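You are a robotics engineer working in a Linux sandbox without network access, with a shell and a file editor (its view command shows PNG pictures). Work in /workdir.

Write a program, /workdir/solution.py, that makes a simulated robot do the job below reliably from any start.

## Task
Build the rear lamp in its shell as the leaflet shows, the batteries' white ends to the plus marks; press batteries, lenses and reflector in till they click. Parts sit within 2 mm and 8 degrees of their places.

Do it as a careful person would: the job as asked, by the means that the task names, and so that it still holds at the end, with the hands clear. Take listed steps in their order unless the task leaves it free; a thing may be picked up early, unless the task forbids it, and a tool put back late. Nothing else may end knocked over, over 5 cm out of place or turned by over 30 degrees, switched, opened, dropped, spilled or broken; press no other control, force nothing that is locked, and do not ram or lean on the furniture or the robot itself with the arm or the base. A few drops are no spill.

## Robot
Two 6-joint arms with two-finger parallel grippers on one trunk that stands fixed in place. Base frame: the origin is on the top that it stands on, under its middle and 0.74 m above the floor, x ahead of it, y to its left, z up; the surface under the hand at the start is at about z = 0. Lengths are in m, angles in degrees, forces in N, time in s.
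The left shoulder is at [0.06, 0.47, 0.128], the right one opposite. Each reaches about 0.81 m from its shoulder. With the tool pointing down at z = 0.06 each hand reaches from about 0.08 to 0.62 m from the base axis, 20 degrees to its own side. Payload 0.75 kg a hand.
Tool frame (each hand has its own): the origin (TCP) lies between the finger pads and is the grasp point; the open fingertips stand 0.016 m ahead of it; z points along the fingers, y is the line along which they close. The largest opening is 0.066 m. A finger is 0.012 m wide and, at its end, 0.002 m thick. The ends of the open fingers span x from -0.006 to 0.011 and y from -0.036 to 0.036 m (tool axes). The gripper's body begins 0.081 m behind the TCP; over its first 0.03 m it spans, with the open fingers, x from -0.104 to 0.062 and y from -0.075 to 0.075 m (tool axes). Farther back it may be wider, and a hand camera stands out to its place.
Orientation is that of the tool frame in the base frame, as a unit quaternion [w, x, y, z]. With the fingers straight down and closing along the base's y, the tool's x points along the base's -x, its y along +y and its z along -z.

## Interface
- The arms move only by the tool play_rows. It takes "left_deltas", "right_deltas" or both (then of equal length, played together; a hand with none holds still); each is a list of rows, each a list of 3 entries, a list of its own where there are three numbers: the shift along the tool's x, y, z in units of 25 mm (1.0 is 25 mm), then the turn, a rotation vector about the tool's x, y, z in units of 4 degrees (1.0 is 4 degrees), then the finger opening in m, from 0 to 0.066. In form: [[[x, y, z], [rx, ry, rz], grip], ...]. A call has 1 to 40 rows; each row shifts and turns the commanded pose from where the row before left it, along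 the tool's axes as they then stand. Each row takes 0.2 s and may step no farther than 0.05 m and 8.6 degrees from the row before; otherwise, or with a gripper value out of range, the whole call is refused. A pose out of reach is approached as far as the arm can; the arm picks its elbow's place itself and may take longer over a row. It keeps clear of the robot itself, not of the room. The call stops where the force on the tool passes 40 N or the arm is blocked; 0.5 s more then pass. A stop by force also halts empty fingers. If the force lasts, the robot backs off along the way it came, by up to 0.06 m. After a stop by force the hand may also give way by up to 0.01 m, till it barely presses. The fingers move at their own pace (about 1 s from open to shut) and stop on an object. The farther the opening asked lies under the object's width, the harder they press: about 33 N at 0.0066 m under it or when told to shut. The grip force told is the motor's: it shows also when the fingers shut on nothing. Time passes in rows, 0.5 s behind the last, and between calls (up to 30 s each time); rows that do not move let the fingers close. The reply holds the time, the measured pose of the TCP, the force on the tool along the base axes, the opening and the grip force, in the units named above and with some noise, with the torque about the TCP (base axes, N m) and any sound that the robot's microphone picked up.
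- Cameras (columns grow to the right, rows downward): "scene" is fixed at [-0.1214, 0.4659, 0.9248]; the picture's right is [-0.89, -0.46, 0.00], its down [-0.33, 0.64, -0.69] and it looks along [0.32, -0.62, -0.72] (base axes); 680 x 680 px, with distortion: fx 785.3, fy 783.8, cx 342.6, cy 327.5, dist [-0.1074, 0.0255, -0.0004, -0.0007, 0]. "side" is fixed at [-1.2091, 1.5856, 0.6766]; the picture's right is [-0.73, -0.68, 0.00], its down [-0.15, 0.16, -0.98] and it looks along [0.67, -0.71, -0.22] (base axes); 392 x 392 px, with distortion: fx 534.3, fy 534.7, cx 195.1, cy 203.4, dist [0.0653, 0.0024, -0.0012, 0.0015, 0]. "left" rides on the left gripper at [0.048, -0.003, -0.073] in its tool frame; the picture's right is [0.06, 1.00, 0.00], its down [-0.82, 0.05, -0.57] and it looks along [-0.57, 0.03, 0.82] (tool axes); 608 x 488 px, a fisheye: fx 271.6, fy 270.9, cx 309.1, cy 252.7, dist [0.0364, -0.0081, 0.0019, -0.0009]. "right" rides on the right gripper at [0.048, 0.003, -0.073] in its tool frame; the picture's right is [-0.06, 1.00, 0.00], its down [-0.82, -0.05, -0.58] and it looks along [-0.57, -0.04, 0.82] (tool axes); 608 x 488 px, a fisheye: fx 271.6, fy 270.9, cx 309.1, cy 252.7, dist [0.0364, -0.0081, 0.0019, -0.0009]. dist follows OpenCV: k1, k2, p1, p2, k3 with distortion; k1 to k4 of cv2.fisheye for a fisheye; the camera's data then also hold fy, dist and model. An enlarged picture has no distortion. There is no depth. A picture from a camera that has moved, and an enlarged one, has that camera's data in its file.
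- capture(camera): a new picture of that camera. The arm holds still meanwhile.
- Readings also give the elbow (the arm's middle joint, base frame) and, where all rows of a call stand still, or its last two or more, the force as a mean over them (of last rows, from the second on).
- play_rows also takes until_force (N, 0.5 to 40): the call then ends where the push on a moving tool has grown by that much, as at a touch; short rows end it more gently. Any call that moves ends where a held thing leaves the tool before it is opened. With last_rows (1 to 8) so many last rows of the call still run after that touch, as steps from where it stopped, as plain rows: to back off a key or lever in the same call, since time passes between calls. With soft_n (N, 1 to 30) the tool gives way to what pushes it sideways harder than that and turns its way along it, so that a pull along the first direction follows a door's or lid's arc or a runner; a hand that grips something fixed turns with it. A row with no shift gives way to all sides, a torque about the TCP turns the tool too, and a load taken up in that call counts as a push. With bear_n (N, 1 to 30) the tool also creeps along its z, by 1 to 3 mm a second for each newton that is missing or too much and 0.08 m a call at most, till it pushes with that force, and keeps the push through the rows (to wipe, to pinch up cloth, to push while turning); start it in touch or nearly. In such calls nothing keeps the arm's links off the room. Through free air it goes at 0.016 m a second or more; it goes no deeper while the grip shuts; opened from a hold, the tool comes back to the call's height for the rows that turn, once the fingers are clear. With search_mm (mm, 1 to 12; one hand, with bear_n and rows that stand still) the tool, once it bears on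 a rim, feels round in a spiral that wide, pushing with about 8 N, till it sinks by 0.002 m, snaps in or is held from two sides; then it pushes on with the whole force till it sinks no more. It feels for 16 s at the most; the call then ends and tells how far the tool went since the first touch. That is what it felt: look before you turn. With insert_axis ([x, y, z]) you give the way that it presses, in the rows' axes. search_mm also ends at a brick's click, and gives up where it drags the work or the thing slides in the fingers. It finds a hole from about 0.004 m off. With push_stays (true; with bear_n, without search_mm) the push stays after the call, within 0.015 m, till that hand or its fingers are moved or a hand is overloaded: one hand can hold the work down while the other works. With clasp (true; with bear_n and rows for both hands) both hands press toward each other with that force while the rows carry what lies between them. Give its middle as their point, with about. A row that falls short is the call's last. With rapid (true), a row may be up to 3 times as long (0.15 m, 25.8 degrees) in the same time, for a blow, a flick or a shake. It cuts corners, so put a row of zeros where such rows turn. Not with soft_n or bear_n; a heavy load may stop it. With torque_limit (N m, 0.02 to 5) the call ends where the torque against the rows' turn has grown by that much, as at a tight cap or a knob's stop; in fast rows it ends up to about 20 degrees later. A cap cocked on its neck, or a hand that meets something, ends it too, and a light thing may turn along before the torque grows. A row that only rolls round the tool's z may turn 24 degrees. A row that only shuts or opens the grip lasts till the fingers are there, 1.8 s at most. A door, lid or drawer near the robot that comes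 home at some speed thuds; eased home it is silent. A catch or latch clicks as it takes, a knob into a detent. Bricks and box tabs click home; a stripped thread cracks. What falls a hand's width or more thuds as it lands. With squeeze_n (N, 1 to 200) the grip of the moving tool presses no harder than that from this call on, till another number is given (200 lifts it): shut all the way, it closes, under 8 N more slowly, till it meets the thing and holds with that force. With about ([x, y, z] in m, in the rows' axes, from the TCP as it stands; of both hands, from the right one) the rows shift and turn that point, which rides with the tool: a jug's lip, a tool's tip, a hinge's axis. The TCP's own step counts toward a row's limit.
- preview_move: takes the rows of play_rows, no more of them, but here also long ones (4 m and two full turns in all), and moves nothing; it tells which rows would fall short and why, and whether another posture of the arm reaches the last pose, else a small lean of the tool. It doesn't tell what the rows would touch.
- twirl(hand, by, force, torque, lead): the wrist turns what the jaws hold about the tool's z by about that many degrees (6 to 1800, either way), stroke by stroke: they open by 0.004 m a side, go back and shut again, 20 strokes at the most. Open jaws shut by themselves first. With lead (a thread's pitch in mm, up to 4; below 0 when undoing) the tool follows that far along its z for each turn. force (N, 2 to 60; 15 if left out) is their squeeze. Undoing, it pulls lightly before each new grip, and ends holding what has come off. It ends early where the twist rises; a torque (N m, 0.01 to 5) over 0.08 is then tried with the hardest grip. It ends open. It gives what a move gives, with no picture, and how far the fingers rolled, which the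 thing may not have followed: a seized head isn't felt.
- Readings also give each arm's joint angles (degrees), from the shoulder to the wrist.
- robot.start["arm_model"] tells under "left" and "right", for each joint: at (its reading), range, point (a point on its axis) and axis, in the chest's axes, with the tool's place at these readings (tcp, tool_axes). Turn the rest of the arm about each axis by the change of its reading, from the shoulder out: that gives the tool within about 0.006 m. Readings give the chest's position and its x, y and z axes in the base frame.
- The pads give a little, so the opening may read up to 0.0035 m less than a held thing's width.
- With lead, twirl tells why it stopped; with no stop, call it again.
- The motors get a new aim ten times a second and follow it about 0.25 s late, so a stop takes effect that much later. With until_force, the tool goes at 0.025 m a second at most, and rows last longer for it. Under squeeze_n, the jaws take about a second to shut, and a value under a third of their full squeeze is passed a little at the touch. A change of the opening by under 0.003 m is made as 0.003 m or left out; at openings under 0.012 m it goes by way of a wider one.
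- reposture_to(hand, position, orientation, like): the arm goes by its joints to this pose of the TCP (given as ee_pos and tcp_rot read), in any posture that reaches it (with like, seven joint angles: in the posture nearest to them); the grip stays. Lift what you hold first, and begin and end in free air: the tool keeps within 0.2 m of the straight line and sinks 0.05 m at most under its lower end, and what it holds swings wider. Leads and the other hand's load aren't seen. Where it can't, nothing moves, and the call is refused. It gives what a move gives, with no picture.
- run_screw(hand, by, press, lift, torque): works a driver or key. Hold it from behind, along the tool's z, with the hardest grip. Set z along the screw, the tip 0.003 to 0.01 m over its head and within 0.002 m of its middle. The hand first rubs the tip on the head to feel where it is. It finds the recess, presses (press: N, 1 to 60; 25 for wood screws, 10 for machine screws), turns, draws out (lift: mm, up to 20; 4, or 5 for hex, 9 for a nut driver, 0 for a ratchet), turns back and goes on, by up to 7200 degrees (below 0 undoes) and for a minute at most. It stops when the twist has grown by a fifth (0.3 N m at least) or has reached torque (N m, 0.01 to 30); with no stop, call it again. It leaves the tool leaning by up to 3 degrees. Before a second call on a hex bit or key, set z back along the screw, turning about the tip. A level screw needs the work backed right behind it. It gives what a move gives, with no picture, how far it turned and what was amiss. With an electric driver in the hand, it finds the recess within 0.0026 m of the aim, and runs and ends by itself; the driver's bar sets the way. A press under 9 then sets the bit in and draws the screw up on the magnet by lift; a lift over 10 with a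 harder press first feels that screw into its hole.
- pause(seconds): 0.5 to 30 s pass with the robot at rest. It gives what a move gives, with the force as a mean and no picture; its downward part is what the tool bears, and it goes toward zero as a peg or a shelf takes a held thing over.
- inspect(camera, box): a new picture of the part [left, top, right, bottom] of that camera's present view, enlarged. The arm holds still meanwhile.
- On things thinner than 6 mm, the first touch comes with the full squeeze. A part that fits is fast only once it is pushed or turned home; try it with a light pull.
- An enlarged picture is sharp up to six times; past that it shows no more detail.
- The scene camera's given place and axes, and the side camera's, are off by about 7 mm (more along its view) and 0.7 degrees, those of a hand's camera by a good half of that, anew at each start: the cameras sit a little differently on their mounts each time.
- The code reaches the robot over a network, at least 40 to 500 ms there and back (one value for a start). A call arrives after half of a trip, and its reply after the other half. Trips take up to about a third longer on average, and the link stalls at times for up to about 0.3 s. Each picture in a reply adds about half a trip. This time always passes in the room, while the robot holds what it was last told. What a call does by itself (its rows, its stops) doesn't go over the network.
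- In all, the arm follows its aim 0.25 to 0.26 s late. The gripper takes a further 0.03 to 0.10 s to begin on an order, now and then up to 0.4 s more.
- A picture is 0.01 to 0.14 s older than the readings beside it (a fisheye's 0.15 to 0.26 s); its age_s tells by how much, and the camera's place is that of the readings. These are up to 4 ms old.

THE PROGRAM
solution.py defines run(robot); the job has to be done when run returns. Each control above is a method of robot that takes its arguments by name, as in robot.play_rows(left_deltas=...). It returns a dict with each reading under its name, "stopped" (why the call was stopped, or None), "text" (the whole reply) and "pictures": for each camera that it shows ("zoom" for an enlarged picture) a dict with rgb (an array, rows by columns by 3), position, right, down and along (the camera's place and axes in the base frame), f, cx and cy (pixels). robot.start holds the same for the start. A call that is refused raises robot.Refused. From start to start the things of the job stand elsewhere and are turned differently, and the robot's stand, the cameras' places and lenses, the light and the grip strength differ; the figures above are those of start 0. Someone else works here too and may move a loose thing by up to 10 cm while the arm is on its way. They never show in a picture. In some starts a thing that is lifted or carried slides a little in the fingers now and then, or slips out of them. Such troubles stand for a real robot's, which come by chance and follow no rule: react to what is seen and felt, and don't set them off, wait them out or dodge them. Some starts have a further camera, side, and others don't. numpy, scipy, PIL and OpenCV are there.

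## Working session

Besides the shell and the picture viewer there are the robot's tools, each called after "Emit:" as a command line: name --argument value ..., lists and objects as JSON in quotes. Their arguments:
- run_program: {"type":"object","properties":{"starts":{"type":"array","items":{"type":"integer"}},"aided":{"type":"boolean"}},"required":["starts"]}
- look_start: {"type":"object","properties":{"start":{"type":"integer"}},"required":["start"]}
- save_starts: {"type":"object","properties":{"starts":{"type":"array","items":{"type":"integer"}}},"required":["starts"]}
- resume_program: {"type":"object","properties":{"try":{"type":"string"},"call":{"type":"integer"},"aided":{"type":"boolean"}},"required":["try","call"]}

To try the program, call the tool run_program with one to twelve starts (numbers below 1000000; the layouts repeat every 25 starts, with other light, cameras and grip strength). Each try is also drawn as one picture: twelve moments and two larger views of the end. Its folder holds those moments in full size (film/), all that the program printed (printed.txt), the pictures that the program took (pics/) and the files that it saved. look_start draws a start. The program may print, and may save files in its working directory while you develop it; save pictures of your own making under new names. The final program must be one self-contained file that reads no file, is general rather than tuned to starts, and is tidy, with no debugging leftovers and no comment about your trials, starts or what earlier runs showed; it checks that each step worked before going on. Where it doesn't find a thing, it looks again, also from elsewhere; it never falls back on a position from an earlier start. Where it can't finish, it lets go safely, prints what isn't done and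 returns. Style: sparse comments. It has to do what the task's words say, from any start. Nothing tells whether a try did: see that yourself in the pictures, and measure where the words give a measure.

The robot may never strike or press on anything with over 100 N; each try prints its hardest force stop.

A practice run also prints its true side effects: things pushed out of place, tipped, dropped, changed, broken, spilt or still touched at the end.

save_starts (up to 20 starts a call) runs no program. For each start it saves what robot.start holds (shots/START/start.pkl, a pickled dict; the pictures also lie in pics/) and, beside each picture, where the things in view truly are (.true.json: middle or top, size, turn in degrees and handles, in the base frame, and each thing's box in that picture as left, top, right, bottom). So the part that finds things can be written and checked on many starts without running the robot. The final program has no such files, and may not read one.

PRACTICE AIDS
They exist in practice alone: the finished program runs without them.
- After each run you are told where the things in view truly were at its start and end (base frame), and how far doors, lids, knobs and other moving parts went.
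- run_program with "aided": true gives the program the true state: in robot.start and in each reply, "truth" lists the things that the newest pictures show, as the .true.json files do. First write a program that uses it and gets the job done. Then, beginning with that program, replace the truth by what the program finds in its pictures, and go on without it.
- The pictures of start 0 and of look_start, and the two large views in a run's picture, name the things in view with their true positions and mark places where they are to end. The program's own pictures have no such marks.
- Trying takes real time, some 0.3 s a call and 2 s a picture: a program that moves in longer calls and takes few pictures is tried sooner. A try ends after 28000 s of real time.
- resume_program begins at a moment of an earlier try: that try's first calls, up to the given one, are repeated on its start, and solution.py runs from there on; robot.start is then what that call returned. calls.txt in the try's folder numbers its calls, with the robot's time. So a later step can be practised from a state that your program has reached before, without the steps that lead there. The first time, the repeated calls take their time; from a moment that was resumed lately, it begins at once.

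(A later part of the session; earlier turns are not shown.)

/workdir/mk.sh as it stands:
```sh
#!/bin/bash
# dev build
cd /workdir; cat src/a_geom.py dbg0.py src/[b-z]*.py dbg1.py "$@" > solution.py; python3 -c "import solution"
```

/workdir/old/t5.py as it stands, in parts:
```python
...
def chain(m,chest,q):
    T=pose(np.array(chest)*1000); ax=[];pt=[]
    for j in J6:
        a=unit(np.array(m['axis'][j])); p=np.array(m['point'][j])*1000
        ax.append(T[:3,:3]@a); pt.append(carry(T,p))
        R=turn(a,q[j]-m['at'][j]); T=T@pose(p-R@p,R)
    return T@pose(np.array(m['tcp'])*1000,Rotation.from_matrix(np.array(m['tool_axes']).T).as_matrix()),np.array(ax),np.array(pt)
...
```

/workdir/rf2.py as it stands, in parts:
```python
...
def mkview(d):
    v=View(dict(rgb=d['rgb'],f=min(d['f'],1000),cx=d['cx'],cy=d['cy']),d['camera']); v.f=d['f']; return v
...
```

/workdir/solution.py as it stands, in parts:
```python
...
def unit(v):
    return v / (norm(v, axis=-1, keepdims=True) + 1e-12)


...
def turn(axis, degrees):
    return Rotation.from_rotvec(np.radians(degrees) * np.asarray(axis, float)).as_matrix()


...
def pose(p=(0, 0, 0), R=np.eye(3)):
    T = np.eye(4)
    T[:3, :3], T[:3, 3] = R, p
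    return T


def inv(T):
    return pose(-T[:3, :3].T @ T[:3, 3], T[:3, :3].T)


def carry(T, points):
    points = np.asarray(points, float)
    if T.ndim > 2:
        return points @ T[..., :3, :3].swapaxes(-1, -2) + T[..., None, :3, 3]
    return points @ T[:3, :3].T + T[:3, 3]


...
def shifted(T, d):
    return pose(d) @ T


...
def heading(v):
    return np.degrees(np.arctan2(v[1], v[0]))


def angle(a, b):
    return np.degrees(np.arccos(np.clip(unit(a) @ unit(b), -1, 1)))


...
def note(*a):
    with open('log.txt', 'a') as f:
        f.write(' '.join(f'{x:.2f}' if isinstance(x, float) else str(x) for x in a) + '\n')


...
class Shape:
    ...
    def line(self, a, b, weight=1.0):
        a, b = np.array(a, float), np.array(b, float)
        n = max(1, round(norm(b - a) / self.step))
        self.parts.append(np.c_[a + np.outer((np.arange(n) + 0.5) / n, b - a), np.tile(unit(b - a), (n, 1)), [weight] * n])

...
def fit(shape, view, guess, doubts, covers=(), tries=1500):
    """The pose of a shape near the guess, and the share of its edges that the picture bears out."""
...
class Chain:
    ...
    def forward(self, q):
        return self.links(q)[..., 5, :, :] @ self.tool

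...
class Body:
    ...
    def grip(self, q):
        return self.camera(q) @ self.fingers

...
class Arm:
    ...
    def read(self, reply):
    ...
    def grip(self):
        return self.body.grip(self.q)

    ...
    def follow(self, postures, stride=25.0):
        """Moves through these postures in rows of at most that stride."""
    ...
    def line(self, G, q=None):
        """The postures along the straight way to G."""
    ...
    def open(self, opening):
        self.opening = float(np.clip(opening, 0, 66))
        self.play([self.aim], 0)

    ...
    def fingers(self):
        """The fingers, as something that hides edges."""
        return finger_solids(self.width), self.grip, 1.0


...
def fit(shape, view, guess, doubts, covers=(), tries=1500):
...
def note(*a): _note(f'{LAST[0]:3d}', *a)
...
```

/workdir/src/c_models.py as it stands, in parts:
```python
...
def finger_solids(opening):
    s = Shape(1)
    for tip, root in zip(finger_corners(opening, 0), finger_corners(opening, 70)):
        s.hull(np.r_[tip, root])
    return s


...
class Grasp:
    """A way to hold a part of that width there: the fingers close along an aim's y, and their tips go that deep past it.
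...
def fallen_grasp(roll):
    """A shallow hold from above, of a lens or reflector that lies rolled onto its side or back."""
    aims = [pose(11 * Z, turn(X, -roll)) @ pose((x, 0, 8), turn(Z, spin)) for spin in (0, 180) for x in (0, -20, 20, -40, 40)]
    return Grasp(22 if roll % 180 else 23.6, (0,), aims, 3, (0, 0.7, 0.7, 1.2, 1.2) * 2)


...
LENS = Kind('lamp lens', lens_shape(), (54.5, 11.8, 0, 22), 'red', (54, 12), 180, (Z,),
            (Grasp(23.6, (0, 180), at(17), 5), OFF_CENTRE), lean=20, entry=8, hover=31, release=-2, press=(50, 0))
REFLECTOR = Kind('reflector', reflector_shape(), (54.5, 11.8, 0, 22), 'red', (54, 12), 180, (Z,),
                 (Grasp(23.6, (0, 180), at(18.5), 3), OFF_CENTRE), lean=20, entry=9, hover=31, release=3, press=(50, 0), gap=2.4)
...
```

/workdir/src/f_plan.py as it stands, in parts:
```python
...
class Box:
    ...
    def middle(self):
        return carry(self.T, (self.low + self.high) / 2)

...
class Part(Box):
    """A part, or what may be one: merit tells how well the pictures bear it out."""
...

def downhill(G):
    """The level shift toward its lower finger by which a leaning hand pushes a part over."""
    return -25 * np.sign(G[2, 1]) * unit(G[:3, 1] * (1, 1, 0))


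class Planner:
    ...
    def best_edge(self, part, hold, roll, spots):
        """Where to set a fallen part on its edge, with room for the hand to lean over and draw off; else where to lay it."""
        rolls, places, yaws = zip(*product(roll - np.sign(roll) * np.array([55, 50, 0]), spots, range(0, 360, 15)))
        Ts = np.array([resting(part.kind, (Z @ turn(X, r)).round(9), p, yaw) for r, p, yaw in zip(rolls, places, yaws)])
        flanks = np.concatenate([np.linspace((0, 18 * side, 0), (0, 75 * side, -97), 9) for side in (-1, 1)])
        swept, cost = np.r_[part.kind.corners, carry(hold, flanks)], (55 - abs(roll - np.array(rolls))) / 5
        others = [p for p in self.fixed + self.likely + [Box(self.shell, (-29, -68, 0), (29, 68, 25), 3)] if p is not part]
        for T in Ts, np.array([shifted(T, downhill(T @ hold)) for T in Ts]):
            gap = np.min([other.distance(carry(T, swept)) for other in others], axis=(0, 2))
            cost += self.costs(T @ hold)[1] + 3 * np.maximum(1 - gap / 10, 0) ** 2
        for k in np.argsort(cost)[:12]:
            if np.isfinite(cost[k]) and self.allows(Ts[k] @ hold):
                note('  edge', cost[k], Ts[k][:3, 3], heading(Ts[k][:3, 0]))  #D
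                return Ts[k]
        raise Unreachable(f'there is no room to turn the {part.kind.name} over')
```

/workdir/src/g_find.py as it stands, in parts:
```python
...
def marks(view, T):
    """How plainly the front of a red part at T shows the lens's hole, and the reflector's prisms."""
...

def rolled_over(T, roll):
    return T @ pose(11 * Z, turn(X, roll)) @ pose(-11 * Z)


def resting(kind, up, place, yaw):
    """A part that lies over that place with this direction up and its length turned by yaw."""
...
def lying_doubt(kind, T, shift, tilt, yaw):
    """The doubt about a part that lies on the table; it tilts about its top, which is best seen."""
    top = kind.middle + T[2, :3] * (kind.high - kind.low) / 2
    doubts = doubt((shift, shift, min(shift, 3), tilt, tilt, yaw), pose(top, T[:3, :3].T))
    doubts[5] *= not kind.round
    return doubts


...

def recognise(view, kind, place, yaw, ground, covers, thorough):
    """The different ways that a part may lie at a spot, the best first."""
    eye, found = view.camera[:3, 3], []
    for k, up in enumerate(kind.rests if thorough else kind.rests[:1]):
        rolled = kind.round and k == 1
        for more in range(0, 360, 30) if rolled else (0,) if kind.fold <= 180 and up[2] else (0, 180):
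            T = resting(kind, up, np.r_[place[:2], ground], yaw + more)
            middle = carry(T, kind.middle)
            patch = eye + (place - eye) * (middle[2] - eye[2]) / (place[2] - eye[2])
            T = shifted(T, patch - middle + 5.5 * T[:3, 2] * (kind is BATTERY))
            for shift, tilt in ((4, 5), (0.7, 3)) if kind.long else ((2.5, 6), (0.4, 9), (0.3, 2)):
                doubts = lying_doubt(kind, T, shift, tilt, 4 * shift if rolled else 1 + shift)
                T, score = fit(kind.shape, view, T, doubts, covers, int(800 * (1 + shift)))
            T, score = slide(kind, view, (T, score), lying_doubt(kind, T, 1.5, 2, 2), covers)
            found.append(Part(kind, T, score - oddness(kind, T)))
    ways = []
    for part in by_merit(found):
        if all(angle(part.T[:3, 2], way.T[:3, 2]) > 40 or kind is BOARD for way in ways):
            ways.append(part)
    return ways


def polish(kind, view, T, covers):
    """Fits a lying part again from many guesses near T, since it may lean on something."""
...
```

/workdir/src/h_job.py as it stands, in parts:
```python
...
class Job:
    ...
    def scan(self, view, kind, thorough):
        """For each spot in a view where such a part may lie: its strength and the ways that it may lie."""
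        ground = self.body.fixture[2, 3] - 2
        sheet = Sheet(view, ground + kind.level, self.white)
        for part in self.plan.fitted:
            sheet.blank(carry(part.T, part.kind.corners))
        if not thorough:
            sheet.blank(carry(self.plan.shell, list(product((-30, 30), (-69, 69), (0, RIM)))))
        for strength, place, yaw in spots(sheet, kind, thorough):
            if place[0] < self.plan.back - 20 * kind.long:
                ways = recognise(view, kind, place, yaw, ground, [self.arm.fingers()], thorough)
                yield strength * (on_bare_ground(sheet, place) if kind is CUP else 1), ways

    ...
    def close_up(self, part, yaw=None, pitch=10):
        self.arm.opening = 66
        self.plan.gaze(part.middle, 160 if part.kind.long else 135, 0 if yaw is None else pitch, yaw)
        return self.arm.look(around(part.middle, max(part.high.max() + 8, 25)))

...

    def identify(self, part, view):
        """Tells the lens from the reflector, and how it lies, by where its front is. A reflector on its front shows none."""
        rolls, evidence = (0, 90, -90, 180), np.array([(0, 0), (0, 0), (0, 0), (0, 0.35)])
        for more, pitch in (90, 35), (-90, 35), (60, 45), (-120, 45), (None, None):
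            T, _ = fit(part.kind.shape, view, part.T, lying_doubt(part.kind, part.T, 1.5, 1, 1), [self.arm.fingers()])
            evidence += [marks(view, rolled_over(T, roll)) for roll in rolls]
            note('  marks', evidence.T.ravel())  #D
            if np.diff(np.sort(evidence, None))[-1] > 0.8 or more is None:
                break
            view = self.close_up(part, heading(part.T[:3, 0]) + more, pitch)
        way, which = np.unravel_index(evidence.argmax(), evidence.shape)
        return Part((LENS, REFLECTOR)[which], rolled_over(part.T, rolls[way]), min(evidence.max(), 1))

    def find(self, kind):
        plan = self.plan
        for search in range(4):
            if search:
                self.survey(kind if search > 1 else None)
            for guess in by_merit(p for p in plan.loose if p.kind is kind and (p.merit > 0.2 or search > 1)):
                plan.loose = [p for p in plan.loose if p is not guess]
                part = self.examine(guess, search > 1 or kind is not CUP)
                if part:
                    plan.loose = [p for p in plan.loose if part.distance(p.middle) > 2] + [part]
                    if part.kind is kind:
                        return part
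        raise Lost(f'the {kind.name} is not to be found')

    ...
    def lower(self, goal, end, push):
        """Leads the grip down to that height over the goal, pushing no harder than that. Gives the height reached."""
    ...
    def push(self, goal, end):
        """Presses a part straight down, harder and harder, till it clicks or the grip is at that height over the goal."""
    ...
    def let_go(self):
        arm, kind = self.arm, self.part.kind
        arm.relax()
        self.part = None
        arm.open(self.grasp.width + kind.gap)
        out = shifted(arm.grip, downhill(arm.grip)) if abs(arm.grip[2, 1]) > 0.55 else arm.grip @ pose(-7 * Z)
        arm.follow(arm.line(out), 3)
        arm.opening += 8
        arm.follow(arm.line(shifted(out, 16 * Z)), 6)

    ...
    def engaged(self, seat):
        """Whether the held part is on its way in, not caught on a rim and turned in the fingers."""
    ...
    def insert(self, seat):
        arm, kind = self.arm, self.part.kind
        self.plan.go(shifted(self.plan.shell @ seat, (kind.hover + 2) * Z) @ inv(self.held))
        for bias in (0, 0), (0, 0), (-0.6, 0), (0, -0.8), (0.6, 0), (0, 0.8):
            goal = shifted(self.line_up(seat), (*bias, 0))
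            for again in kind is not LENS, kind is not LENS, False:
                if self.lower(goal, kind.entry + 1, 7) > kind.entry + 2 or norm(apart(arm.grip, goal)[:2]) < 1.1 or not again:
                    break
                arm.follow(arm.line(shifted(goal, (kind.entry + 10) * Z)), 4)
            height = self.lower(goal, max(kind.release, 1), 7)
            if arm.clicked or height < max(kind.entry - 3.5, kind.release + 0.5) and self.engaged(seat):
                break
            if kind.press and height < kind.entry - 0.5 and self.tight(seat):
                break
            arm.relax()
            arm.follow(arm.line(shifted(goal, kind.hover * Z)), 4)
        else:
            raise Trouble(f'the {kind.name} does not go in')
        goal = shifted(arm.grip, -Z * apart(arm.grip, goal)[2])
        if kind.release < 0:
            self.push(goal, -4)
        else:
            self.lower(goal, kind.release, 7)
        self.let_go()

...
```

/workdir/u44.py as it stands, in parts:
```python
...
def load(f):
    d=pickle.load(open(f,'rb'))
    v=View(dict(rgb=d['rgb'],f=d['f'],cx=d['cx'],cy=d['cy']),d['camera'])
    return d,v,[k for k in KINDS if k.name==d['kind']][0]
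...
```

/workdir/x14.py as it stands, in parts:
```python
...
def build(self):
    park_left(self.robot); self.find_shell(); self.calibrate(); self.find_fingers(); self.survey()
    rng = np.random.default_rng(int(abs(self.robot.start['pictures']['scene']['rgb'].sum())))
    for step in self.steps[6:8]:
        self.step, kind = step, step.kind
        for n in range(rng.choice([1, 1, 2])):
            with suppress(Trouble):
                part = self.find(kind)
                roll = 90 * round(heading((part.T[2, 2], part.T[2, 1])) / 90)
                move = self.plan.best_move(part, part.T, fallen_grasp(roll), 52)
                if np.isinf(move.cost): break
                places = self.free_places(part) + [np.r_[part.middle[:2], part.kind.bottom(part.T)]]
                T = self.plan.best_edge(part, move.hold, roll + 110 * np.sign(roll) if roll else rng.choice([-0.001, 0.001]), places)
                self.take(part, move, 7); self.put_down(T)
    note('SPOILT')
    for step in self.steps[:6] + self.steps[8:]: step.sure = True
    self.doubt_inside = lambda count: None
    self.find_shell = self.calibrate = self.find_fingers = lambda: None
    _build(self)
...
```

```bash
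cd /workdir && awk '$1>=43 && $1<=46' runs/053_start2/log.txt | grep -v SLID | cut -c1-200; python3 - <<'E'
import numpy as np,harness as H
from solution import *
np.set_printoptions(precision=2,suppress=True,linewidth=200)
k=np.load('runs/053_start2/kin.npy'); j=H.job(2)
for i,r in enumerate(k):
    T=j.arm.chain.forward(r[:6])
    if abs(T[2,1])>0.6: print(i,T[:3,3],T[:3,2],r[:6], r[12:18])
E
```

```text
 43   marks [0.   0.   1.65 0.17 0.   0.   0.   0.35]
 43 IDENT lamp lens -89 [ 229.43 -240.62   16.59] (90, [0.232, -0.237, 0.016]) (0, [0.413, -0.091, 0.015])
 43   preview [ 52.62  -0.2  129.14   4.12  50.6   -8.36] every row is in reach
 43   preview [ 72.29  31.4  101.77 -22.91  95.82  65.38] every row is in reach
 43   edge 1.38 [ 231.06 -246.71   28.77] 15.00
 44   over 0.71 [ 0.28  0.18 -2.1   1.4  -0.21  0.2 ]
 44   at [ 0.27  0.07 -0.6  -0.18 -0.09 -0.01] [-0.1 -0.2  3. ]
 44   width 20.80 33.20 [ 0.27  0.14 -0.39 -0.24 -0.04 -0.05]
 45   held 0.50 [ 0.03 -0.18  1.36 -0.19 -0.04  0.16]
 45   held 0.55 [-0.01 -0.25  1.91 -0.18 -0.29  0.08]
 45   held 0.69 [ 0.67  0.33 -1.34  0.17  4.75  1.06]
 46   held 0.69 [-0.4   0.12 -0.45  0.07 -2.86 -0.66]
 46   held 0.72 [-0.86  0.14 -0.76  0.06 -3.44 -0.69]
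 46   held 0.71 [-2.99  0.13 -0.7   0.04 -3.42 -0.68]
 46     low 11.89 [ 0.1  -0.77  0.2  -0.75  2.35] [0.1 0.5 3.1]
 46     low 9.24 [ 1.21 -0.45  0.18 -0.1   0.38] [-2.1 -5.7  0.7]
 46     low 6.94 [-0.53  0.12 -0.02  0.14 -0.12] [-1.  -6.3  2. ]
 46     low 4.40 [-0.23  0.33  0.06  0.21 -0.06] [-1.1  0.5  2.3]
 46     low 2.80 [-0.11 -0.13  0.08  0.19 -0.03] [0.  0.3 2.4]
 46     low 0.35 [-0.04 -0.   -0.12 -0.12  0.13] [-1.4 -1.2  5.5]
 46     low -0.28 [-0.13 -0.43 -0.37  0.3   0.37] [-1.3 -1.7  8.2]
 46     low 0.08 [ 0.2  -0.63  0.15  0.46  0.2 ] [ 1.3  5.8 -0.9]
 46     low 0.24 [ 0.45 -0.07  0.29  0.25  0.24] [-3.3 -4.1  5.9]
 46     low -0.74 [ 0.82  0.12 -0.36  0.11  0.42] [-1.3 -5.4  9.9]
 46    REPLY ['stopped in row 10 (right hand): the force on the tool passed its limit at 40 N (the readings are from after the stop); the commanded pose is now the measured one'] stopped in row 10 (ri
32 [ 218.01 -238.79   44.1 ] [ 0.64 -0.37 -0.68] [ 84.21  10.9  129.63 -45.29  70.51  52.22] [-0.8   0.7   2.2  -0.16  0.01 -0.16]
33 [ 218.62 -237.72   40.8 ] [ 0.62 -0.39 -0.68] [ 83.67  12.51 128.16 -44.18  71.48  51.47] [-0.3  -5.3   0.6   0.15  0.03  0.13]
34 [ 218.58 -237.92   38.41] [ 0.61 -0.41 -0.68] [ 83.37  13.31 127.55 -43.51  71.85  51.59] [-1.1  -6.2   1.5   0.07  0.    0.11]
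35 [ 218.39 -237.73   36.91] [ 0.61 -0.41 -0.68] [ 83.49  13.55 127.67 -43.71  71.6   51.87] [-0.7  -0.5   3.4  -0.14 -0.01 -0.13]
36 [ 218.51 -237.49   34.3 ] [ 0.61 -0.41 -0.68] [ 83.5   14.   127.73 -43.9   71.23  52.11] [ 0.    0.4   3.4  -0.16 -0.04 -0.14]
37 [ 218.41 -237.69   32.48] [ 0.62 -0.4  -0.68] [ 83.51  13.97 128.12 -44.1   70.52  52.39] [-0.6   1.4   2.6  -0.14 -0.01 -0.14]
38 [ 218.68 -237.12   29.52] [ 0.62 -0.4  -0.68] [ 83.49  14.65 127.98 -44.24  70.29  53.  ] [ 0.2  -5.8   2.7   0.15  0.1   0.04]
39 [ 218.38 -236.9    29.08] [ 0.62 -0.4  -0.68] [ 83.56  14.8  127.91 -44.21  70.34  53.18] [-1.4  -2.7   2.7   0.    0.04 -0.02]
40 [ 218.13 -236.71   28.19] [ 0.62 -0.4  -0.67] [ 83.82  14.99 128.09 -44.62  70.21  53.31] [-1.7  -3.5   8.4   0.11  0.    0.04]
41 [ 218.4  -236.71   28.41] [ 0.62 -0.4  -0.67] [ 83.83  15.01 128.08 -44.73  70.29  53.3 ] [-0.8   2.4  -0.3  -0.23 -0.03 -0.13]
42 [ 218.29 -236.21   28.03] [ 0.62 -0.4  -0.67] [ 83.81  14.97 128.1  -44.71  70.06  53.39] [-0.6   2.9  -1.6  -0.16 -0.02 -0.13]
43 [ 197.61 -224.11   28.29] [ 0.62 -0.39 -0.68] [ 87.62  16.09 125.88 -41.98  72.21  54.41] [ 0.6  -6.1   1.7   0.14  0.04  0.17]
44 [ 196.29 -222.72   45.12] [ 0.62 -0.39 -0.68] [ 87.78  13.44 125.15 -41.1   74.56  52.02] [ 0.6   1.6  -5.2   0.08  0.09 -0.01]
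74 [ 219.71 -224.21   39.49] [ 0.23 -0.76 -0.6 ] [ 74.07  28.28 104.59 -25.6   94.71  64.88] [ 0.1   0.5   3.1  -0.14  0.12 -0.1 ]
75 [ 221.42 -223.51   36.98] [ 0.2  -0.77 -0.61] [ 73.05  29.15 103.47 -24.49  95.23  64.91] [-2.1  -5.7   0.7   0.12 -0.08  0.09]
76 [ 219.81 -222.84   34.7 ] [ 0.19 -0.78 -0.6 ] [ 73.07  29.69 103.13 -23.99  95.4   65.12] [-1.   -6.3   2.    0.06 -0.08  0.09]
77 [ 220.1  -222.63   32.19] [ 0.19 -0.77 -0.6 ] [ 73.04  29.99 103.15 -23.98  95.01  65.17] [-1.1   0.5   2.3  -0.15  0.03 -0.12]
78 [ 220.2  -223.11   30.6 ] [ 0.19 -0.77 -0.6 ] [ 73.02  30.12 103.31 -24.02  94.72  65.29] [ 0.    0.3   2.4  -0.17  0.03 -0.09]
79 [ 220.17 -223.03   28.08] [ 0.19 -0.78 -0.6 ] [ 73.17  30.57 103.32 -24.24  94.51  65.67] [-1.4  -1.2   5.5   0.01  0.18 -0.03]
80 [ 220.08 -223.42   27.4 ] [ 0.19 -0.78 -0.6 ] [ 73.16  30.69 103.35 -24.22  94.5   65.21] [-1.3  -1.7   8.2  -0.06  0.22  0.02]
81 [ 220.47 -223.62   27.91] [ 0.19 -0.77 -0.61] [ 72.95  30.32 103.53 -24.03  94.16  65.12] [ 1.3   5.8  -0.9  -0.36  0.12  0.02]
82 [ 220.69 -223.1    28.09] [ 0.19 -0.77 -0.61] [ 73.    30.29 103.49 -24.12  94.11  65.29] [-3.3  -4.1   5.9  -0.2   0.27 -0.03]
83 [ 221.   -222.91   26.92] [ 0.2  -0.78 -0.6 ] [ 73.12  30.85 103.2  -24.39  94.47  65.3 ] [-1.3  -5.4   9.9  -0.07  0.41  0.05]
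84 [ 221.1  -222.8    27.11] [ 0.2  -0.78 -0.6 ] [ 73.13  30.82 103.2  -24.43  94.48  65.1 ] [-0.3  -0.3  -0.2   0.1   0.05  0.04]
85 [ 220.91 -222.82   27.22] [ 0.19 -0.78 -0.6 ] [ 73.12  30.84 103.16 -24.36  94.55  65.21] [-0.8  -4.1  -0.6   0.18 -0.04  0.14]
102 [394.61 -97.59  45.9 ] [ 0.75  0.01 -0.67] [ 63.38  25.9  104.12 -66.36  46.29  20.93] [ 0.1   0.4   2.9  -0.09  0.03 -0.19]
103 [394.09 -99.    42.4 ] [ 0.75  0.01 -0.66] [ 63.4   26.11 104.71 -67.3   45.99  22.49] [ 0.5   1.5   2.9  -0.08 -0.01 -0.14]
104 [393.6  -98.53  38.8 ] [ 0.75  0.01 -0.67] [ 63.47  26.62 104.57 -67.29  45.97  22.9 ] [-3.1  -5.6   1.3  -0.02  0.06 -0.09]
105 [395.29 -95.84  40.21] [ 0.75  0.02 -0.66] [ 63.45  26.74 104.35 -68.2   45.67  23.8 ] [-1.6  -2.    2.6  -0.1   0.02 -0.16]
106 [393.09 -96.89  36.7 ] [ 0.74  0.02 -0.67] [ 63.46  26.79 104.69 -67.61  45.28  22.91] [-0.7  -2.1   1.5   0.13  0.03  0.15]
107 [393.89 -97.62  33.71] [ 0.75  0.01 -0.66] [ 63.54  27.41 104.55 -68.23  45.77  24.09] [-3.4  -5.7   2.9   0.17  0.13  0.08]
108 [395.29 -98.04  32.61] [ 0.75  0.01 -0.66] [ 63.34  27.55 104.64 -68.7   45.48  24.6 ] [-0.7  -0.6   3.8   0.04  0.05 -0.01]
109 [394.29 -97.1   30.  ] [ 0.75  0.02 -0.67] [ 63.39  27.78 104.69 -68.71  45.08  24.4 ] [-1.4  -3.3   3.5   0.07  0.08  0.1 ]
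110 [394.41 -97.19  29.8 ] [ 0.75  0.02 -0.66] [ 63.4   27.82 104.75 -68.96  45.1   24.6 ] [ 0.5   0.4   3.2  -0.07  0.05 -0.01]
111 [394.72 -96.99  29.69] [ 0.75  0.01 -0.66] [ 63.45  27.97 104.62 -69.09  45.31  24.79] [-1.   -4.1   4.6  -0.01  0.06  0.06]
112 [395.37 -96.32  29.51] [ 0.75  0.01 -0.66] [ 63.49  28.14 104.55 -69.62  45.37  25.29] [-5.   -8.1   8.   -0.2  -0.04  0.03]
113 [395.6  -96.21  29.91] [ 0.75  0.01 -0.66] [ 63.41  28.12 104.28 -68.9   45.41  24.71] [ 2.3   1.8  -3.7   0.01 -0.05  0.17]
114 [395.69 -95.83  29.69] [ 0.75  0.01 -0.66] [ 63.45  28.18 104.34 -69.32  45.37  25.07] [-0.5  -0.9   5.4  -0.15 -0.07 -0.15]
115 [395.58 -95.91  29.49] [ 0.75  0.02 -0.66] [ 63.48  28.19 104.48 -69.64  45.32  25.36] [ 0.6   1.1   8.1  -0.23 -0.25 -0.07]
116 [394.99 -96.43  29.81] [ 0.75  0.01 -0.66] [ 63.43  28.01 104.45 -68.91  45.29  24.8 ] [ 3.7   5.8   0.3  -0.19 -0.23  0.04]
117 [394.89 -96.41  29.6 ] [ 0.75  0.02 -0.66] [ 63.47  28.01 104.67 -69.49  45.19  25.3 ] [ 0.3   2.7   8.4  -0.15 -0.17 -0.19]
118 [394.99 -96.42  30.01] [ 0.75  0.02 -0.66] [ 63.4   27.95 104.48 -68.87  45.2   24.82] [ 0.4   0.1  -3.3  -0.01 -0.06  0.18]
119 [394.3  -96.62  29.4 ] [ 0.75  0.01 -0.66] [ 63.54  28.01 104.67 -69.3   45.32  25.3 ] [-0.7  -1.9   6.9  -0.02 -0.08  0.14]
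120 [394.5  -96.61  29.4 ] [ 0.75  0.02 -0.66] [ 63.54  28.03 104.71 -69.51  45.3   25.48] [ 0.    0.2   8.2  -0.16 -0.13 -0.12]
121 [394.59 -96.74  29.51] [ 0.75  0.02 -0.66] [ 63.52  28.01 104.72 -69.5   45.3   25.52] [ 1.2   2.4   1.5  -0.19 -0.14  0.06]
122 [394.09 -97.12  29.  ] [ 0.75  0.01 -0.66] [ 63.52  27.99 104.75 -69.22  45.29  25.8 ] [ 2.    1.7   0.6  -0.09 -0.08  0.03]
123 [367.7  -99.    25.49] [ 0.74  0.01 -0.67] [ 66.73  26.78 107.68 -68.62  47.    29.28] [ 2.9   8.2  -4.8   0.06  0.03  0.1 ]
124 [367.8  -97.92  41.31] [ 0.74  0.01 -0.67] [ 66.72  24.84 106.98 -66.17  47.92  25.62] [ 1.9   2.9  -5.7   0.07  0.05  0.15]
147 [ 211.49 -228.9    39.49] [ 0.67 -0.33 -0.67] [ 86.66  12.3  129.52 -47.    69.84  54.7 ] [-0.8   0.7   3.   -0.14 -0.02 -0.14]
148 [ 211.7  -228.4    37.61] [ 0.68 -0.31 -0.66] [ 87.    12.2  130.38 -48.19  68.79  55.63] [-0.4   5.7  -2.6  -0.13 -0.04 -0.17]
149 [ 211.8  -228.83   34.81] [ 0.68 -0.31 -0.66] [ 87.03  12.7  130.53 -48.44  68.48  56.31] [-0.6   0.7   3.4  -0.14 -0.04 -0.15]
150 [ 212.01 -228.61   33.08] [ 0.69 -0.3  -0.66] [ 87.15  12.97 130.77 -48.95  68.11  57.58] [-1.4   0.7   3.4  -0.13 -0.02 -0.14]
151 [ 211.02 -228.19   31.07] [ 0.69 -0.31 -0.66] [ 87.33  13.37 130.72 -48.89  67.96  57.58] [-1.5  -3.6   2.1  -0.14 -0.09 -0.09]
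152 [ 211.18 -227.8    29.02] [ 0.68 -0.3  -0.66] [ 87.28  13.74 130.7  -49.02  67.66  57.78] [-0.4  -4.4   2.1  -0.12 -0.08 -0.12]
153 [ 211.13 -227.59   27.48] [ 0.68 -0.31 -0.66] [ 87.23  14.05 130.61 -48.96  67.51  57.91] [-0.3  -4.3   5.1  -0.05  0.08  0.06]
154 [ 211.31 -227.59   27.29] [ 0.69 -0.3  -0.66] [ 87.34  14.07 130.8  -49.32  67.4   58.2 ] [-1.4   0.7   9.5  -0.39 -0.1  -0.22]
155 [ 211.51 -227.5    27.3 ] [ 0.69 -0.3  -0.66] [ 87.33  14.08 130.8  -49.38  67.39  58.21] [-1.8  -5.6  10.6   0.08 -0.08  0.13]
156 [ 211.82 -227.5    27.21] [ 0.69 -0.3  -0.66] [ 87.26  14.1  130.78 -49.4   67.36  58.2 ] [-1.4  -4.6   8.7  -0.18 -0.01 -0.11]
157 [ 212.01 -227.4    27.2 ] [ 0.68 -0.3  -0.66] [ 87.13  14.12 130.63 -49.2   67.4   58.07] [-0.8  -3.7   6.8   0.15 -0.03  0.19]
158 [ 212.1  -227.61   27.02] [ 0.69 -0.31 -0.66] [ 87.2   14.23 130.69 -49.36  67.47  58.31] [-1.    1.4  12.6  -0.16 -0.19  0.06]
159 [ 212.31 -227.6    27.3 ] [ 0.69 -0.3  -0.66] [ 87.22  14.21 130.71 -49.49  67.51  58.29] [-0.1   3.7  -0.2  -0.22  0.   -0.16]
160 [ 212.21 -227.3    27.1 ] [ 0.69 -0.3  -0.66] [ 87.21  14.2  130.71 -49.47  67.4   58.61] [ 0.1   3.2  -1.9  -0.16 -0.07 -0.16]
161 [ 189.91 -215.58   25.78] [ 0.69 -0.3  -0.66] [ 91.38  15.76 128.33 -46.56  69.63  59.61] [ 0.7  -5.4   1.3   0.12  0.06  0.2 ]
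162 [ 189.8  -213.49   43.89] [ 0.69 -0.3  -0.66] [ 91.28  12.87 127.4  -45.47  72.    56.71] [ 0.7   0.1  -5.8   0.14  0.06  0.17]
264 [ 203.98 -204.12   34.59] [ 0.11 -0.74 -0.66] [ 73.51  29.87  99.83 -18.33  95.78  64.49] [-0.5  -0.2   1.7  -0.17  0.09 -0.09]
265 [ 204.6  -202.93   32.7 ] [ 0.1  -0.74 -0.67] [ 73.33  30.19  99.53 -18.12  95.57  64.62] [-2.2  -6.8   1.2   0.11 -0.05  0.08]
266 [ 204.82 -203.59   30.91] [ 0.09 -0.74 -0.66] [ 73.04  30.53  99.43 -17.8   95.59  64.63] [-1.8  -6.5   1.6   0.02 -0.05  0.04]
267 [ 204.72 -202.6    28.5 ] [ 0.09 -0.74 -0.66] [ 73.04  31.03  99.14 -17.68  95.52  64.69] [-1.1  -5.9   2.4  -0.2  -0.03 -0.01]
268 [ 204.8  -202.12   27.82] [ 0.1  -0.74 -0.66] [ 73.32  31.15  99.18 -18.09  95.38  64.99] [ 0.3   2.1   8.9  -0.24 -0.04 -0.07]
269 [ 205.11 -202.22   28.1 ] [ 0.1  -0.74 -0.67] [ 73.24  30.9   99.36 -18.06  95.1   64.91] [ 1.6   7.6   0.   -0.3  -0.11 -0.07]
270 [ 205.21 -202.22   27.89] [ 0.1  -0.74 -0.67] [ 73.24  30.9   99.38 -18.08  95.02  64.81] [-1.4   3.3  11.5  -0.23 -0.07 -0.06]
271 [ 205.29 -202.63   28.  ] [ 0.1  -0.74 -0.66] [ 73.23  30.9   99.43 -18.13  95.08  64.77] [ 0.7   1.7   6.5   0.14 -0.19  0.11]
272 [ 205.29 -203.21   27.8 ] [ 0.1  -0.74 -0.66] [ 73.18  30.97  99.45 -18.1   95.18  64.79] [-0.7   3.   12.9  -0.15 -0.23  0.13]
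273 [ 205.2  -203.8    27.69] [ 0.1  -0.74 -0.66] [ 73.11  30.99  99.51 -18.03  95.23  64.7 ] [-1.2   1.8  14.6  -0.16 -0.22  0.12]
274 [ 205.28 -204.1    28.1 ] [ 0.09 -0.75 -0.66] [ 73.05  30.99  99.47 -17.98  95.38  64.69] [-1.5  -3.8  -0.9   0.16  0.03 -0.02]
275 [ 205.29 -203.89   28.2 ] [ 0.09 -0.75 -0.66] [ 73.05  31.    99.42 -17.97  95.41  64.68] [-1.1  -0.6   0.2   0.02  0.02 -0.01]
276 [ 199.5  -179.72   28.6 ] [ 0.09 -0.74 -0.66] [ 74.6   34.    93.47 -16.87  98.41  64.69] [-0.8  -7.9   1.7   0.18 -0.06  0.13]
277 [ 199.08 -179.23   43.9 ] [ 0.1  -0.75 -0.66] [ 74.76  32.62  92.75 -17.11 100.89  63.9 ] [ 1.    0.5  -3.7   0.16  0.05 -0.02]
321 [ 221.19 -216.9    41.49] [ 0.6  -0.41 -0.68] [  82.99   15.55  122.45  -42.34   73.59 -131.  ] [ 0.3   0.5   3.9  -0.15 -0.02 -0.15]
322 [ 218.31 -237.09   40.42] [ 0.65 -0.35 -0.68] [  84.61   11.43  130.13  -46.49   69.49 -124.98] [ 1.1   7.   -4.6  -0.14 -0.04 -0.18]
323 [ 216.38 -239.22   37.52] [ 0.66 -0.34 -0.67] [  85.19   11.45  131.17  -47.12   68.78 -123.82] [ 0.2   5.2  -3.1  -0.17 -0.01 -0.15]
324 [ 215.11 -240.3    35.3 ] [ 0.66 -0.34 -0.67] [  85.43   11.8   131.39  -47.09   68.67 -123.91] [-0.1   1.9   2.   -0.11 -0.05 -0.09]
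325 [ 215.2  -240.     33.64] [ 0.66 -0.34 -0.67] [  85.4    12.06  131.42  -47.19   68.36 -123.98] [-0.2  -1.5   2.7  -0.12 -0.05 -0.16]
326 [ 216.41 -241.42   31.6 ] [ 0.65 -0.35 -0.67] [  85.05   12.57  131.34  -47.12   68.38 -123.69] [-0.5  -5.3   2.    0.07  0.04  0.1 ]
327 [ 216.49 -242.11   30.1 ] [ 0.66 -0.35 -0.67] [  85.2    12.7   131.76  -47.63   68.   -123.01] [ 0.2   1.5   3.1  -0.19 -0.02 -0.12]
328 [ 215.23 -242.58   27.19] [ 0.66 -0.35 -0.67] [  85.45   13.38  131.74  -47.56   68.   -122.89] [-0.1  -4.3   1.3  -0.03 -0.07  0.02]
329 [ 215.32 -241.3    25.5 ] [ 0.65 -0.35 -0.67] [  85.31   13.49  131.7   -47.55   67.39 -122.36] [-0.2  -3.6   1.8  -0.15 -0.12 -0.04]
330 [ 215.42 -240.41   24.41] [ 0.66 -0.35 -0.67] [  85.32   13.73  131.61  -47.67   67.2  -122.69] [-2.3  -4.    4.5  -0.26  0.02 -0.17]
331 [ 216.92 -239.6    22.4 ] [ 0.66 -0.35 -0.67] [  85.3    14.41  131.52  -48.35   67.1  -122.69] [ 0.2  -5.1   6.8  -0.21  0.12  0.06]
332 [ 216.9  -239.33   22.2 ] [ 0.66 -0.35 -0.67] [  85.3    14.49  131.44  -48.31   67.11 -122.29] [ 0.6  -4.8  10.9  -0.27  0.03  0.25]
333 [ 216.01 -238.9    23.28] [ 0.65 -0.34 -0.68] [  85.11   13.99  131.31  -47.59   66.94 -121.62] [ 1.5   1.8  -0.8  -0.37 -0.09  0.08]
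334 [ 216.   -239.01   22.13] [ 0.66 -0.34 -0.67] [  85.4    14.35  131.5   -48.16   66.94 -121.29] [ 1.7   2.7   9.4  -0.24  0.08 -0.03]
335 [ 215.79 -239.9    22.58] [ 0.66 -0.35 -0.67] [  85.41   14.26  131.57  -48.05   67.1  -121.22] [ 1.1   3.   -0.1   0.05  0.1   0.22]
336 [ 215.79 -239.81   22.29] [ 0.66 -0.35 -0.67] [  85.38   14.42  131.41  -47.92   67.24 -121.32] [-1.9  -3.   13.5  -0.08 -0.12 -0.03]
337 [ 215.9  -239.98   22.7 ] [ 0.65 -0.34 -0.68] [  85.11   13.89  131.63  -47.71   66.7  -121.8 ] [ 1.4   5.8  -0.6  -0.18 -0.17  0.04]
338 [ 215.59 -240.01   22.41] [ 0.66 -0.35 -0.67] [  85.48   14.41  131.49  -48.01   67.29 -121.3 ] [-0.7  -5.   12.1   0.02  0.05  0.07]
339 [ 215.4  -240.19   22.61] [ 0.66 -0.35 -0.67] [  85.49   14.42  131.43  -47.89   67.42 -121.29] [ 2.2  -0.4   1.8   0.07  0.07  0.22]
340 [ 213.99 -240.42   21.8 ] [ 0.66 -0.35 -0.67] [  85.61   14.43  131.46  -47.53   67.3  -120.73] [-0.1   1.    0.1  -0.07 -0.02  0.  ]
341 [ 197.11 -231.1    21.3 ] [ 0.65 -0.37 -0.66] [  88.79   16.2   128.89  -44.65   70.09 -119.79] [ 2.6  -7.1   8.2  -0.09 -0.14  0.15]
342 [ 190.51 -227.34   35.35] [ 0.65 -0.35 -0.67] [  89.86   13.49  128.36  -43.21   71.74 -121.81] [ 0.9   0.5  -5.7   0.16  0.04  0.09]
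```

```bash
cd /workdir && python3 - <<'E'
def sub(f,a,b,n=1):
    s=open(f).read(); assert s.count(a)==n,(f,a,s.count(a)); open(f,'w').write(s.replace(a,b))
sub('src/f_plan.py','''product(roll - np.sign(roll) * np.array([55, 50, 0]), spots, range(0, 360, 15)))''','''product((roll - 50 * np.sign(roll), roll), spots, range(0, 360, 15)))''')
sub('src/f_plan.py','''(55 - abs(roll - np.array(rolls))) / 5''','''10.0 * np.equal(rolls, roll)''')
sub('src/f_plan.py','''3 * np.maximum(1 - gap / 10, 0) ** 2''','''4 * np.maximum(1 - gap / 16, 0) ** 2''')
sub('src/f_plan.py','''def downhill(G):
    """The level shift toward its lower finger by which a leaning hand pushes a part over."""
    return -25 * np.sign(G[2, 1]) * unit(G[:3, 1] * (1, 1, 0))
''','''def push_over(G):
    """Two poses by which a leaning hand pushes a part over: the upper finger comes onto it, and then draws off level."""
    down = -np.sign(G[2, 1]) * G[:3, 1]
    return shifted(G, 4.5 * down), shifted(G, 4.5 * down + 24 * unit(down * (1, 1, 0)))
''')
sub('src/f_plan.py','''np.array([shifted(T, downhill(T @ hold)) for T in Ts])''','''np.array([push_over(T @ hold)[1] @ inv(hold) for T in Ts])''')
sub('src/h_job.py','''        out = shifted(arm.grip, downhill(arm.grip)) if abs(arm.grip[2, 1]) > 0.55 else arm.grip @ pose(-7 * Z)
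        arm.follow(arm.line(out), 3)
''','''        for out in push_over(arm.grip) if abs(arm.grip[2, 1]) > 0.55 else [arm.grip @ pose(-7 * Z)]:
            arm.follow(arm.line(out), 3)
''')
sub('src/c_models.py','''    aims = [pose(11 * Z, turn(X, -roll)) @ pose((x, 0, 8), turn(Z, spin)) for spin in (0, 180) for x in (0, -20, 20, -40, 40)]
    return Grasp(22 if roll % 180 else 23.6, (0,), aims, 3, (0, 0.7, 0.7, 1.2, 1.2) * 2)''','''    width, height = (22, 8) if roll % 180 else (23.6, 6)
    aims = [pose(11 * Z, turn(X, -roll)) @ pose((x, 0, height), turn(Z, spin)) for spin in (0, 180) for x in (0, -20, 20, -40, 40)]
    return Grasp(width, (0,), aims, 3, (0, 0.7, 0.7, 1.2, 1.2) * 2)''')
# recognise takes the rests
sub('src/g_find.py','''def recognise(view, kind, place, yaw, ground, covers, thorough):''','''def recognise(view, kind, rests, place, yaw, ground, covers):''')
sub('src/g_find.py','''    for k, up in enumerate(kind.rests if thorough else kind.rests[:1]):''','''    for k, up in enumerate(rests):''')
sub('src/h_job.py','''                ways = recognise(view, kind, place, yaw, ground, [self.arm.fingers()], thorough)''','''                ways = recognise(view, kind, kind.rests if thorough else kind.rests[:1], place, yaw, ground, [self.arm.fingers()])''')
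s=open('src/h_job.py').read()
a=s.index('    def identify('); b=s.index('    def find(self')
s=s[:a]+'''    def identify(self, part, view):
        """Tells the lens from the reflector, and how it lies, by where its front is. A reflector on its front shows none."""
        kind, yaw, ground = part.kind, heading(part.T[:3, 0]), self.body.fixture[2, 3] - 2
        ways = [part.T @ pose(22 * Z, turn(X, 180)), part.T]
        ways += [way.T for way in recognise(view, REFLECTOR, (Y,), part.middle, yaw, ground, [self.arm.fingers()])]
        evidence = np.zeros((len(ways), 2))
        evidence[0, 1] = 0.35
        for more, pitch in (90, 35), (-90, 35), (60, 45), (-120, 45), (None, None):
            evidence += [marks(view, fit(kind.shape, view, T, lying_doubt(kind, T, 1.5, 2, 1), [self.arm.fingers()])[0]) for T in ways]
            note('  marks', evidence.T.ravel(), [round(carry(T, kind.middle)[2]) for T in ways])  #D
            if np.diff(np.sort(evidence, None))[-1] > 0.8 or more is None:
                break
            view = self.close_up(part, yaw + more, pitch)
        way, which = np.unravel_index(evidence.argmax(), evidence.shape)
        return Part((LENS, REFLECTOR)[which], ways[way], min(evidence.max(), 1))

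'''+s[b:]
open('src/h_job.py','w').write(s)
sub('src/g_find.py','''

def rolled_over(T, roll):
    return T @ pose(11 * Z, turn(X, roll)) @ pose(-11 * Z)
''','')
sub('src/h_job.py','''            height = self.lower(goal, max(kind.release, 1), 7)
            if arm.clicked or height < max(kind.entry - 3.5, kind.release + 0.5) and self.engaged(seat):''','''            # A deep hold of the reflector ends higher, or a finger would wedge between it and the lens.
            release = np.clip(18.8 - inv(self.held)[2, 3], 3, 5) if kind is REFLECTOR else kind.release
            height = self.lower(goal, max(release, 1), 7)
            if arm.clicked or height < max(kind.entry - 3.5, release + 0.5) and self.engaged(seat):''')
sub('src/h_job.py','''        if kind.release < 0:
            self.push(goal, -4)
        else:
            self.lower(goal, kind.release, 7)''','''        if release < 0:
            self.push(goal, -4)
        else:
            self.lower(goal, release, 7)''')
E
sed -i 's/self.plan.best_edge(part, move.hold, roll + 110/self.plan.best_edge(part, move.hold, roll + 100/' x14.py
cat > rf6.py <<'E'
import pickle,sys,glob,numpy as np,harness as H
import solution as S
from solution import *
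from rf2 import mkview
S.fit=S._fit
for f in sorted(glob.glob('runs/052*/data_*.pkl')):
    D=pickle.load(open(f,'rb')); j=H.job(1); j.body.fixture=D[0]['fixture']
    for kind in LENS,REFLECTOR:
        views=iter([mkview(d) for d in D]); v=next(views); j.close_up=lambda *a:next(views)
        j.arm.fingers=lambda:(finger_solids(66),pose(1e4*Z),1)
        T=D[0]['T']; w=recognise(v,kind,(Z,),carry(T,kind.middle),heading(T[:3,0]),j.body.fixture[2,3]-2,[])[0]
        w.T,sc=polish(kind,v,w.T,[])
        log=[]; S.note=lambda *a:log.append(a)
        p=j.identify(w,v); m=[a for a in log if a[0]=='  marks']
        print(f[5:-4],D[0]['tilt'],kind.name[:4],round(sc,2),round(w.middle[2]),'->',p.kind.name[:4],round(angle(p.T[:3,2],T[:3,2])),len(m),*m[-1][1:])
E
./mk.sh x14.py; python3 rf6.py
```

```text
Traceback (most recent call last):
  File "/workdir/rf6.py", line 14, in <module>
    p=j.identify(w,v); m=[a for a in log if a[0]=='  marks']
  File "/workdir/solution.py", line 1934, in identify
    note('IDENT', out.kind.name, round(heading((out.T[2, 2], out.T[2, 1]))), out.middle, show(self, LENS), show(self, REFLECTOR))
                                                                                         ~~~~^^^^^^^^^^^^
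  File "/workdir/solution.py", line 1929, in show
    th = [t for t in TRUTH['now'] or [] if t['name'] == kind.name]
                     ~~~~~^^^^^^^
KeyError: 'now'
```

```bash
cd /workdir && sed -i "s/TRUTH\['now'\] or/TRUTH.get('now') or/" x14.py && ./mk.sh x14.py; time python3 rf6.py
```

```text
052_start1/data_lamp0 4 lamp 0.62 14 -> lamp 0 2 [1.57 3.41 0.   0.   0.35 0.   0.   0.  ] [14, 14, 22, 25]
052_start1/data_lamp0 4 refl 0.58 15 -> lamp 1 2 [1.56 3.39 0.   0.   0.35 0.   0.   0.  ] [15, 15, 22, 25]
052_start1/data_lamp1 90 lamp 0.52 5 -> lamp 8 5 [1.42 0.   0.   2.11 0.35 0.   0.   0.  ] [5, 5, 20, 16]
052_start1/data_lamp1 90 refl 0.59 8 -> lamp 8 2 [0.84 0.   0.   2.12 0.35 0.   0.   0.  ] [8, 8, 20, 16]
052_start1/data_lamp2 [] lamp 0.72 16 -> lamp 5 1 [3.21 2.05 0.   0.   0.35 0.   0.   0.  ] [16, 16, 14, 14]
052_start1/data_lamp2 [] refl 0.82 18 -> lamp 5 1 [3.25 1.61 0.   0.   0.35 0.   0.   0.  ] [18, 18, 14, 14]
052_start1/data_lamp3 180 lamp 0.73 16 -> lamp 91 1 [3.12 2.02 0.   0.   0.35 0.   0.   0.  ] [16, 16, 14, 14]
052_start1/data_lamp3 180 refl 0.83 18 -> lamp 91 1 [3.13 1.67 0.   0.   0.35 0.   0.   0.  ] [18, 18, 14, 14]
052_start2/data_lamp0 0 lamp 0.67 12 -> lamp 1 1 [0.   2.19 0.   0.   0.35 0.   0.   0.  ] [12, 12, 19, 16]
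052_start2/data_lamp0 0 refl 0.66 11 -> lamp 7 1 [0.   2.1  0.   0.   0.35 0.   0.   0.  ] [11, 11, 19, 15]
052_start2/data_lamp1 90 lamp 0.53 8 -> lamp 3 5 [0.25 0.04 0.98 0.   0.35 0.   0.   0.  ] [8, 8, 19, 16]
052_start2/data_lamp1 90 refl 0.57 16 -> lamp 3 5 [0.3  0.   0.89 0.   0.35 0.   0.   0.  ] [16, 16, 19, 19]
052_start2/data_lamp2 180 lamp 0.64 15 -> lamp 4 1 [3.03 2.12 0.   0.   0.35 0.   0.   0.  ] [15, 15, 11, 12]
052_start2/data_lamp2 180 refl 0.77 17 -> lamp 4 1 [3.02 1.02 0.   0.   0.35 0.   0.   0.  ] [17, 17, 12, 12]
052_start2/data_lamp3 90 lamp 0.56 5 -> lamp 7 2 [0.64 0.   1.8  0.   0.35 0.   0.   0.  ] [5, 5, 18, 19]
052_start2/data_lamp3 90 refl 0.58 8 -> lamp 7 2 [0.34 0.   1.95 0.   0.35 0.   0.   0.  ] [8, 8, 16, 18]
052_start2/data_lamp4 0 lamp 0.73 15 -> lamp 0 1 [0.   2.8  0.   0.   0.35 0.   0.   0.  ] [15, 15, 20, 19]
052_start2/data_lamp4 0 refl 0.7 17 -> lamp 3 1 [0.   2.78 0.   0.   0.35 0.   0.   0.  ] [17, 17, 20, 21]
052_start2/data_refl0 0 lamp 0.7 14 -> refl 2 1 [0.   0.   0.   0.   0.35 2.09 0.   0.  ] [14, 14, 15, 17]
052_start2/data_refl0 0 refl 0.78 14 -> refl 1 1 [0.   0.   0.   0.   0.35 2.03 0.   0.  ] [14, 14, 15, 17]
052_start2/data_refl1 90 lamp 0.62 5 -> refl 1 2 [0.   0.   0.   0.   0.35 0.   2.55 0.  ] [5, 5, 12, 17]
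052_start2/data_refl1 90 refl 0.6 15 -> refl 1 2 [0.   0.   0.   0.   0.35 0.   2.82 0.  ] [15, 15, 12, 17]
real	0m35.718s
user	1m10.202s
sys	0m0.123s
```

```bash
cd /workdir && python3 - <<'E'
s=open('src/h_job.py').read()
a=s.index('    def identify('); b=s.index('    def find(self')
s=s[:a]+'''    def identify(self, part, view):
        """Tells the lens from the reflector, and how it lies, by where its front is. A reflector on its front shows none."""
        kind, yaw, ground = part.kind, heading(part.T[:3, 0]), self.body.fixture[2, 3] - 2
        ways = [part.T, part.T @ pose(22 * Z, turn(X, 180))]
        ways += [way.T for way in recognise(view, REFLECTOR, (Y,), part.middle, yaw, ground, [self.arm.fingers()])]
        evidence = np.zeros((len(ways), 2))
        evidence[1, 1] = 0.35
        for more, pitch in (90, 35), (-90, 35), (60, 45), (-120, 45), (None, None):
            for k, T in enumerate(ways):
                evidence[k] += marks(view, fit(kind.shape, view, T, lying_doubt(kind, T, 1.5, 2, 1), [self.arm.fingers()])[0])
            note('  marks', evidence.T.ravel(), [round(carry(T, kind.middle)[2]) for T in ways])  #D
            way, which = np.unravel_index(evidence.argmax(), evidence.shape)
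            if more is None or np.diff(np.sort(evidence, None))[-1] > (1.6 if way else 0.8):
                return Part((LENS, REFLECTOR)[which], ways[way], min(evidence.max(), 1))
            view = self.close_up(part, yaw + more, pitch)

'''+s[b:]
open('src/h_job.py','w').write(s)
E
./mk.sh x14.py
```

```text
(no output)
```

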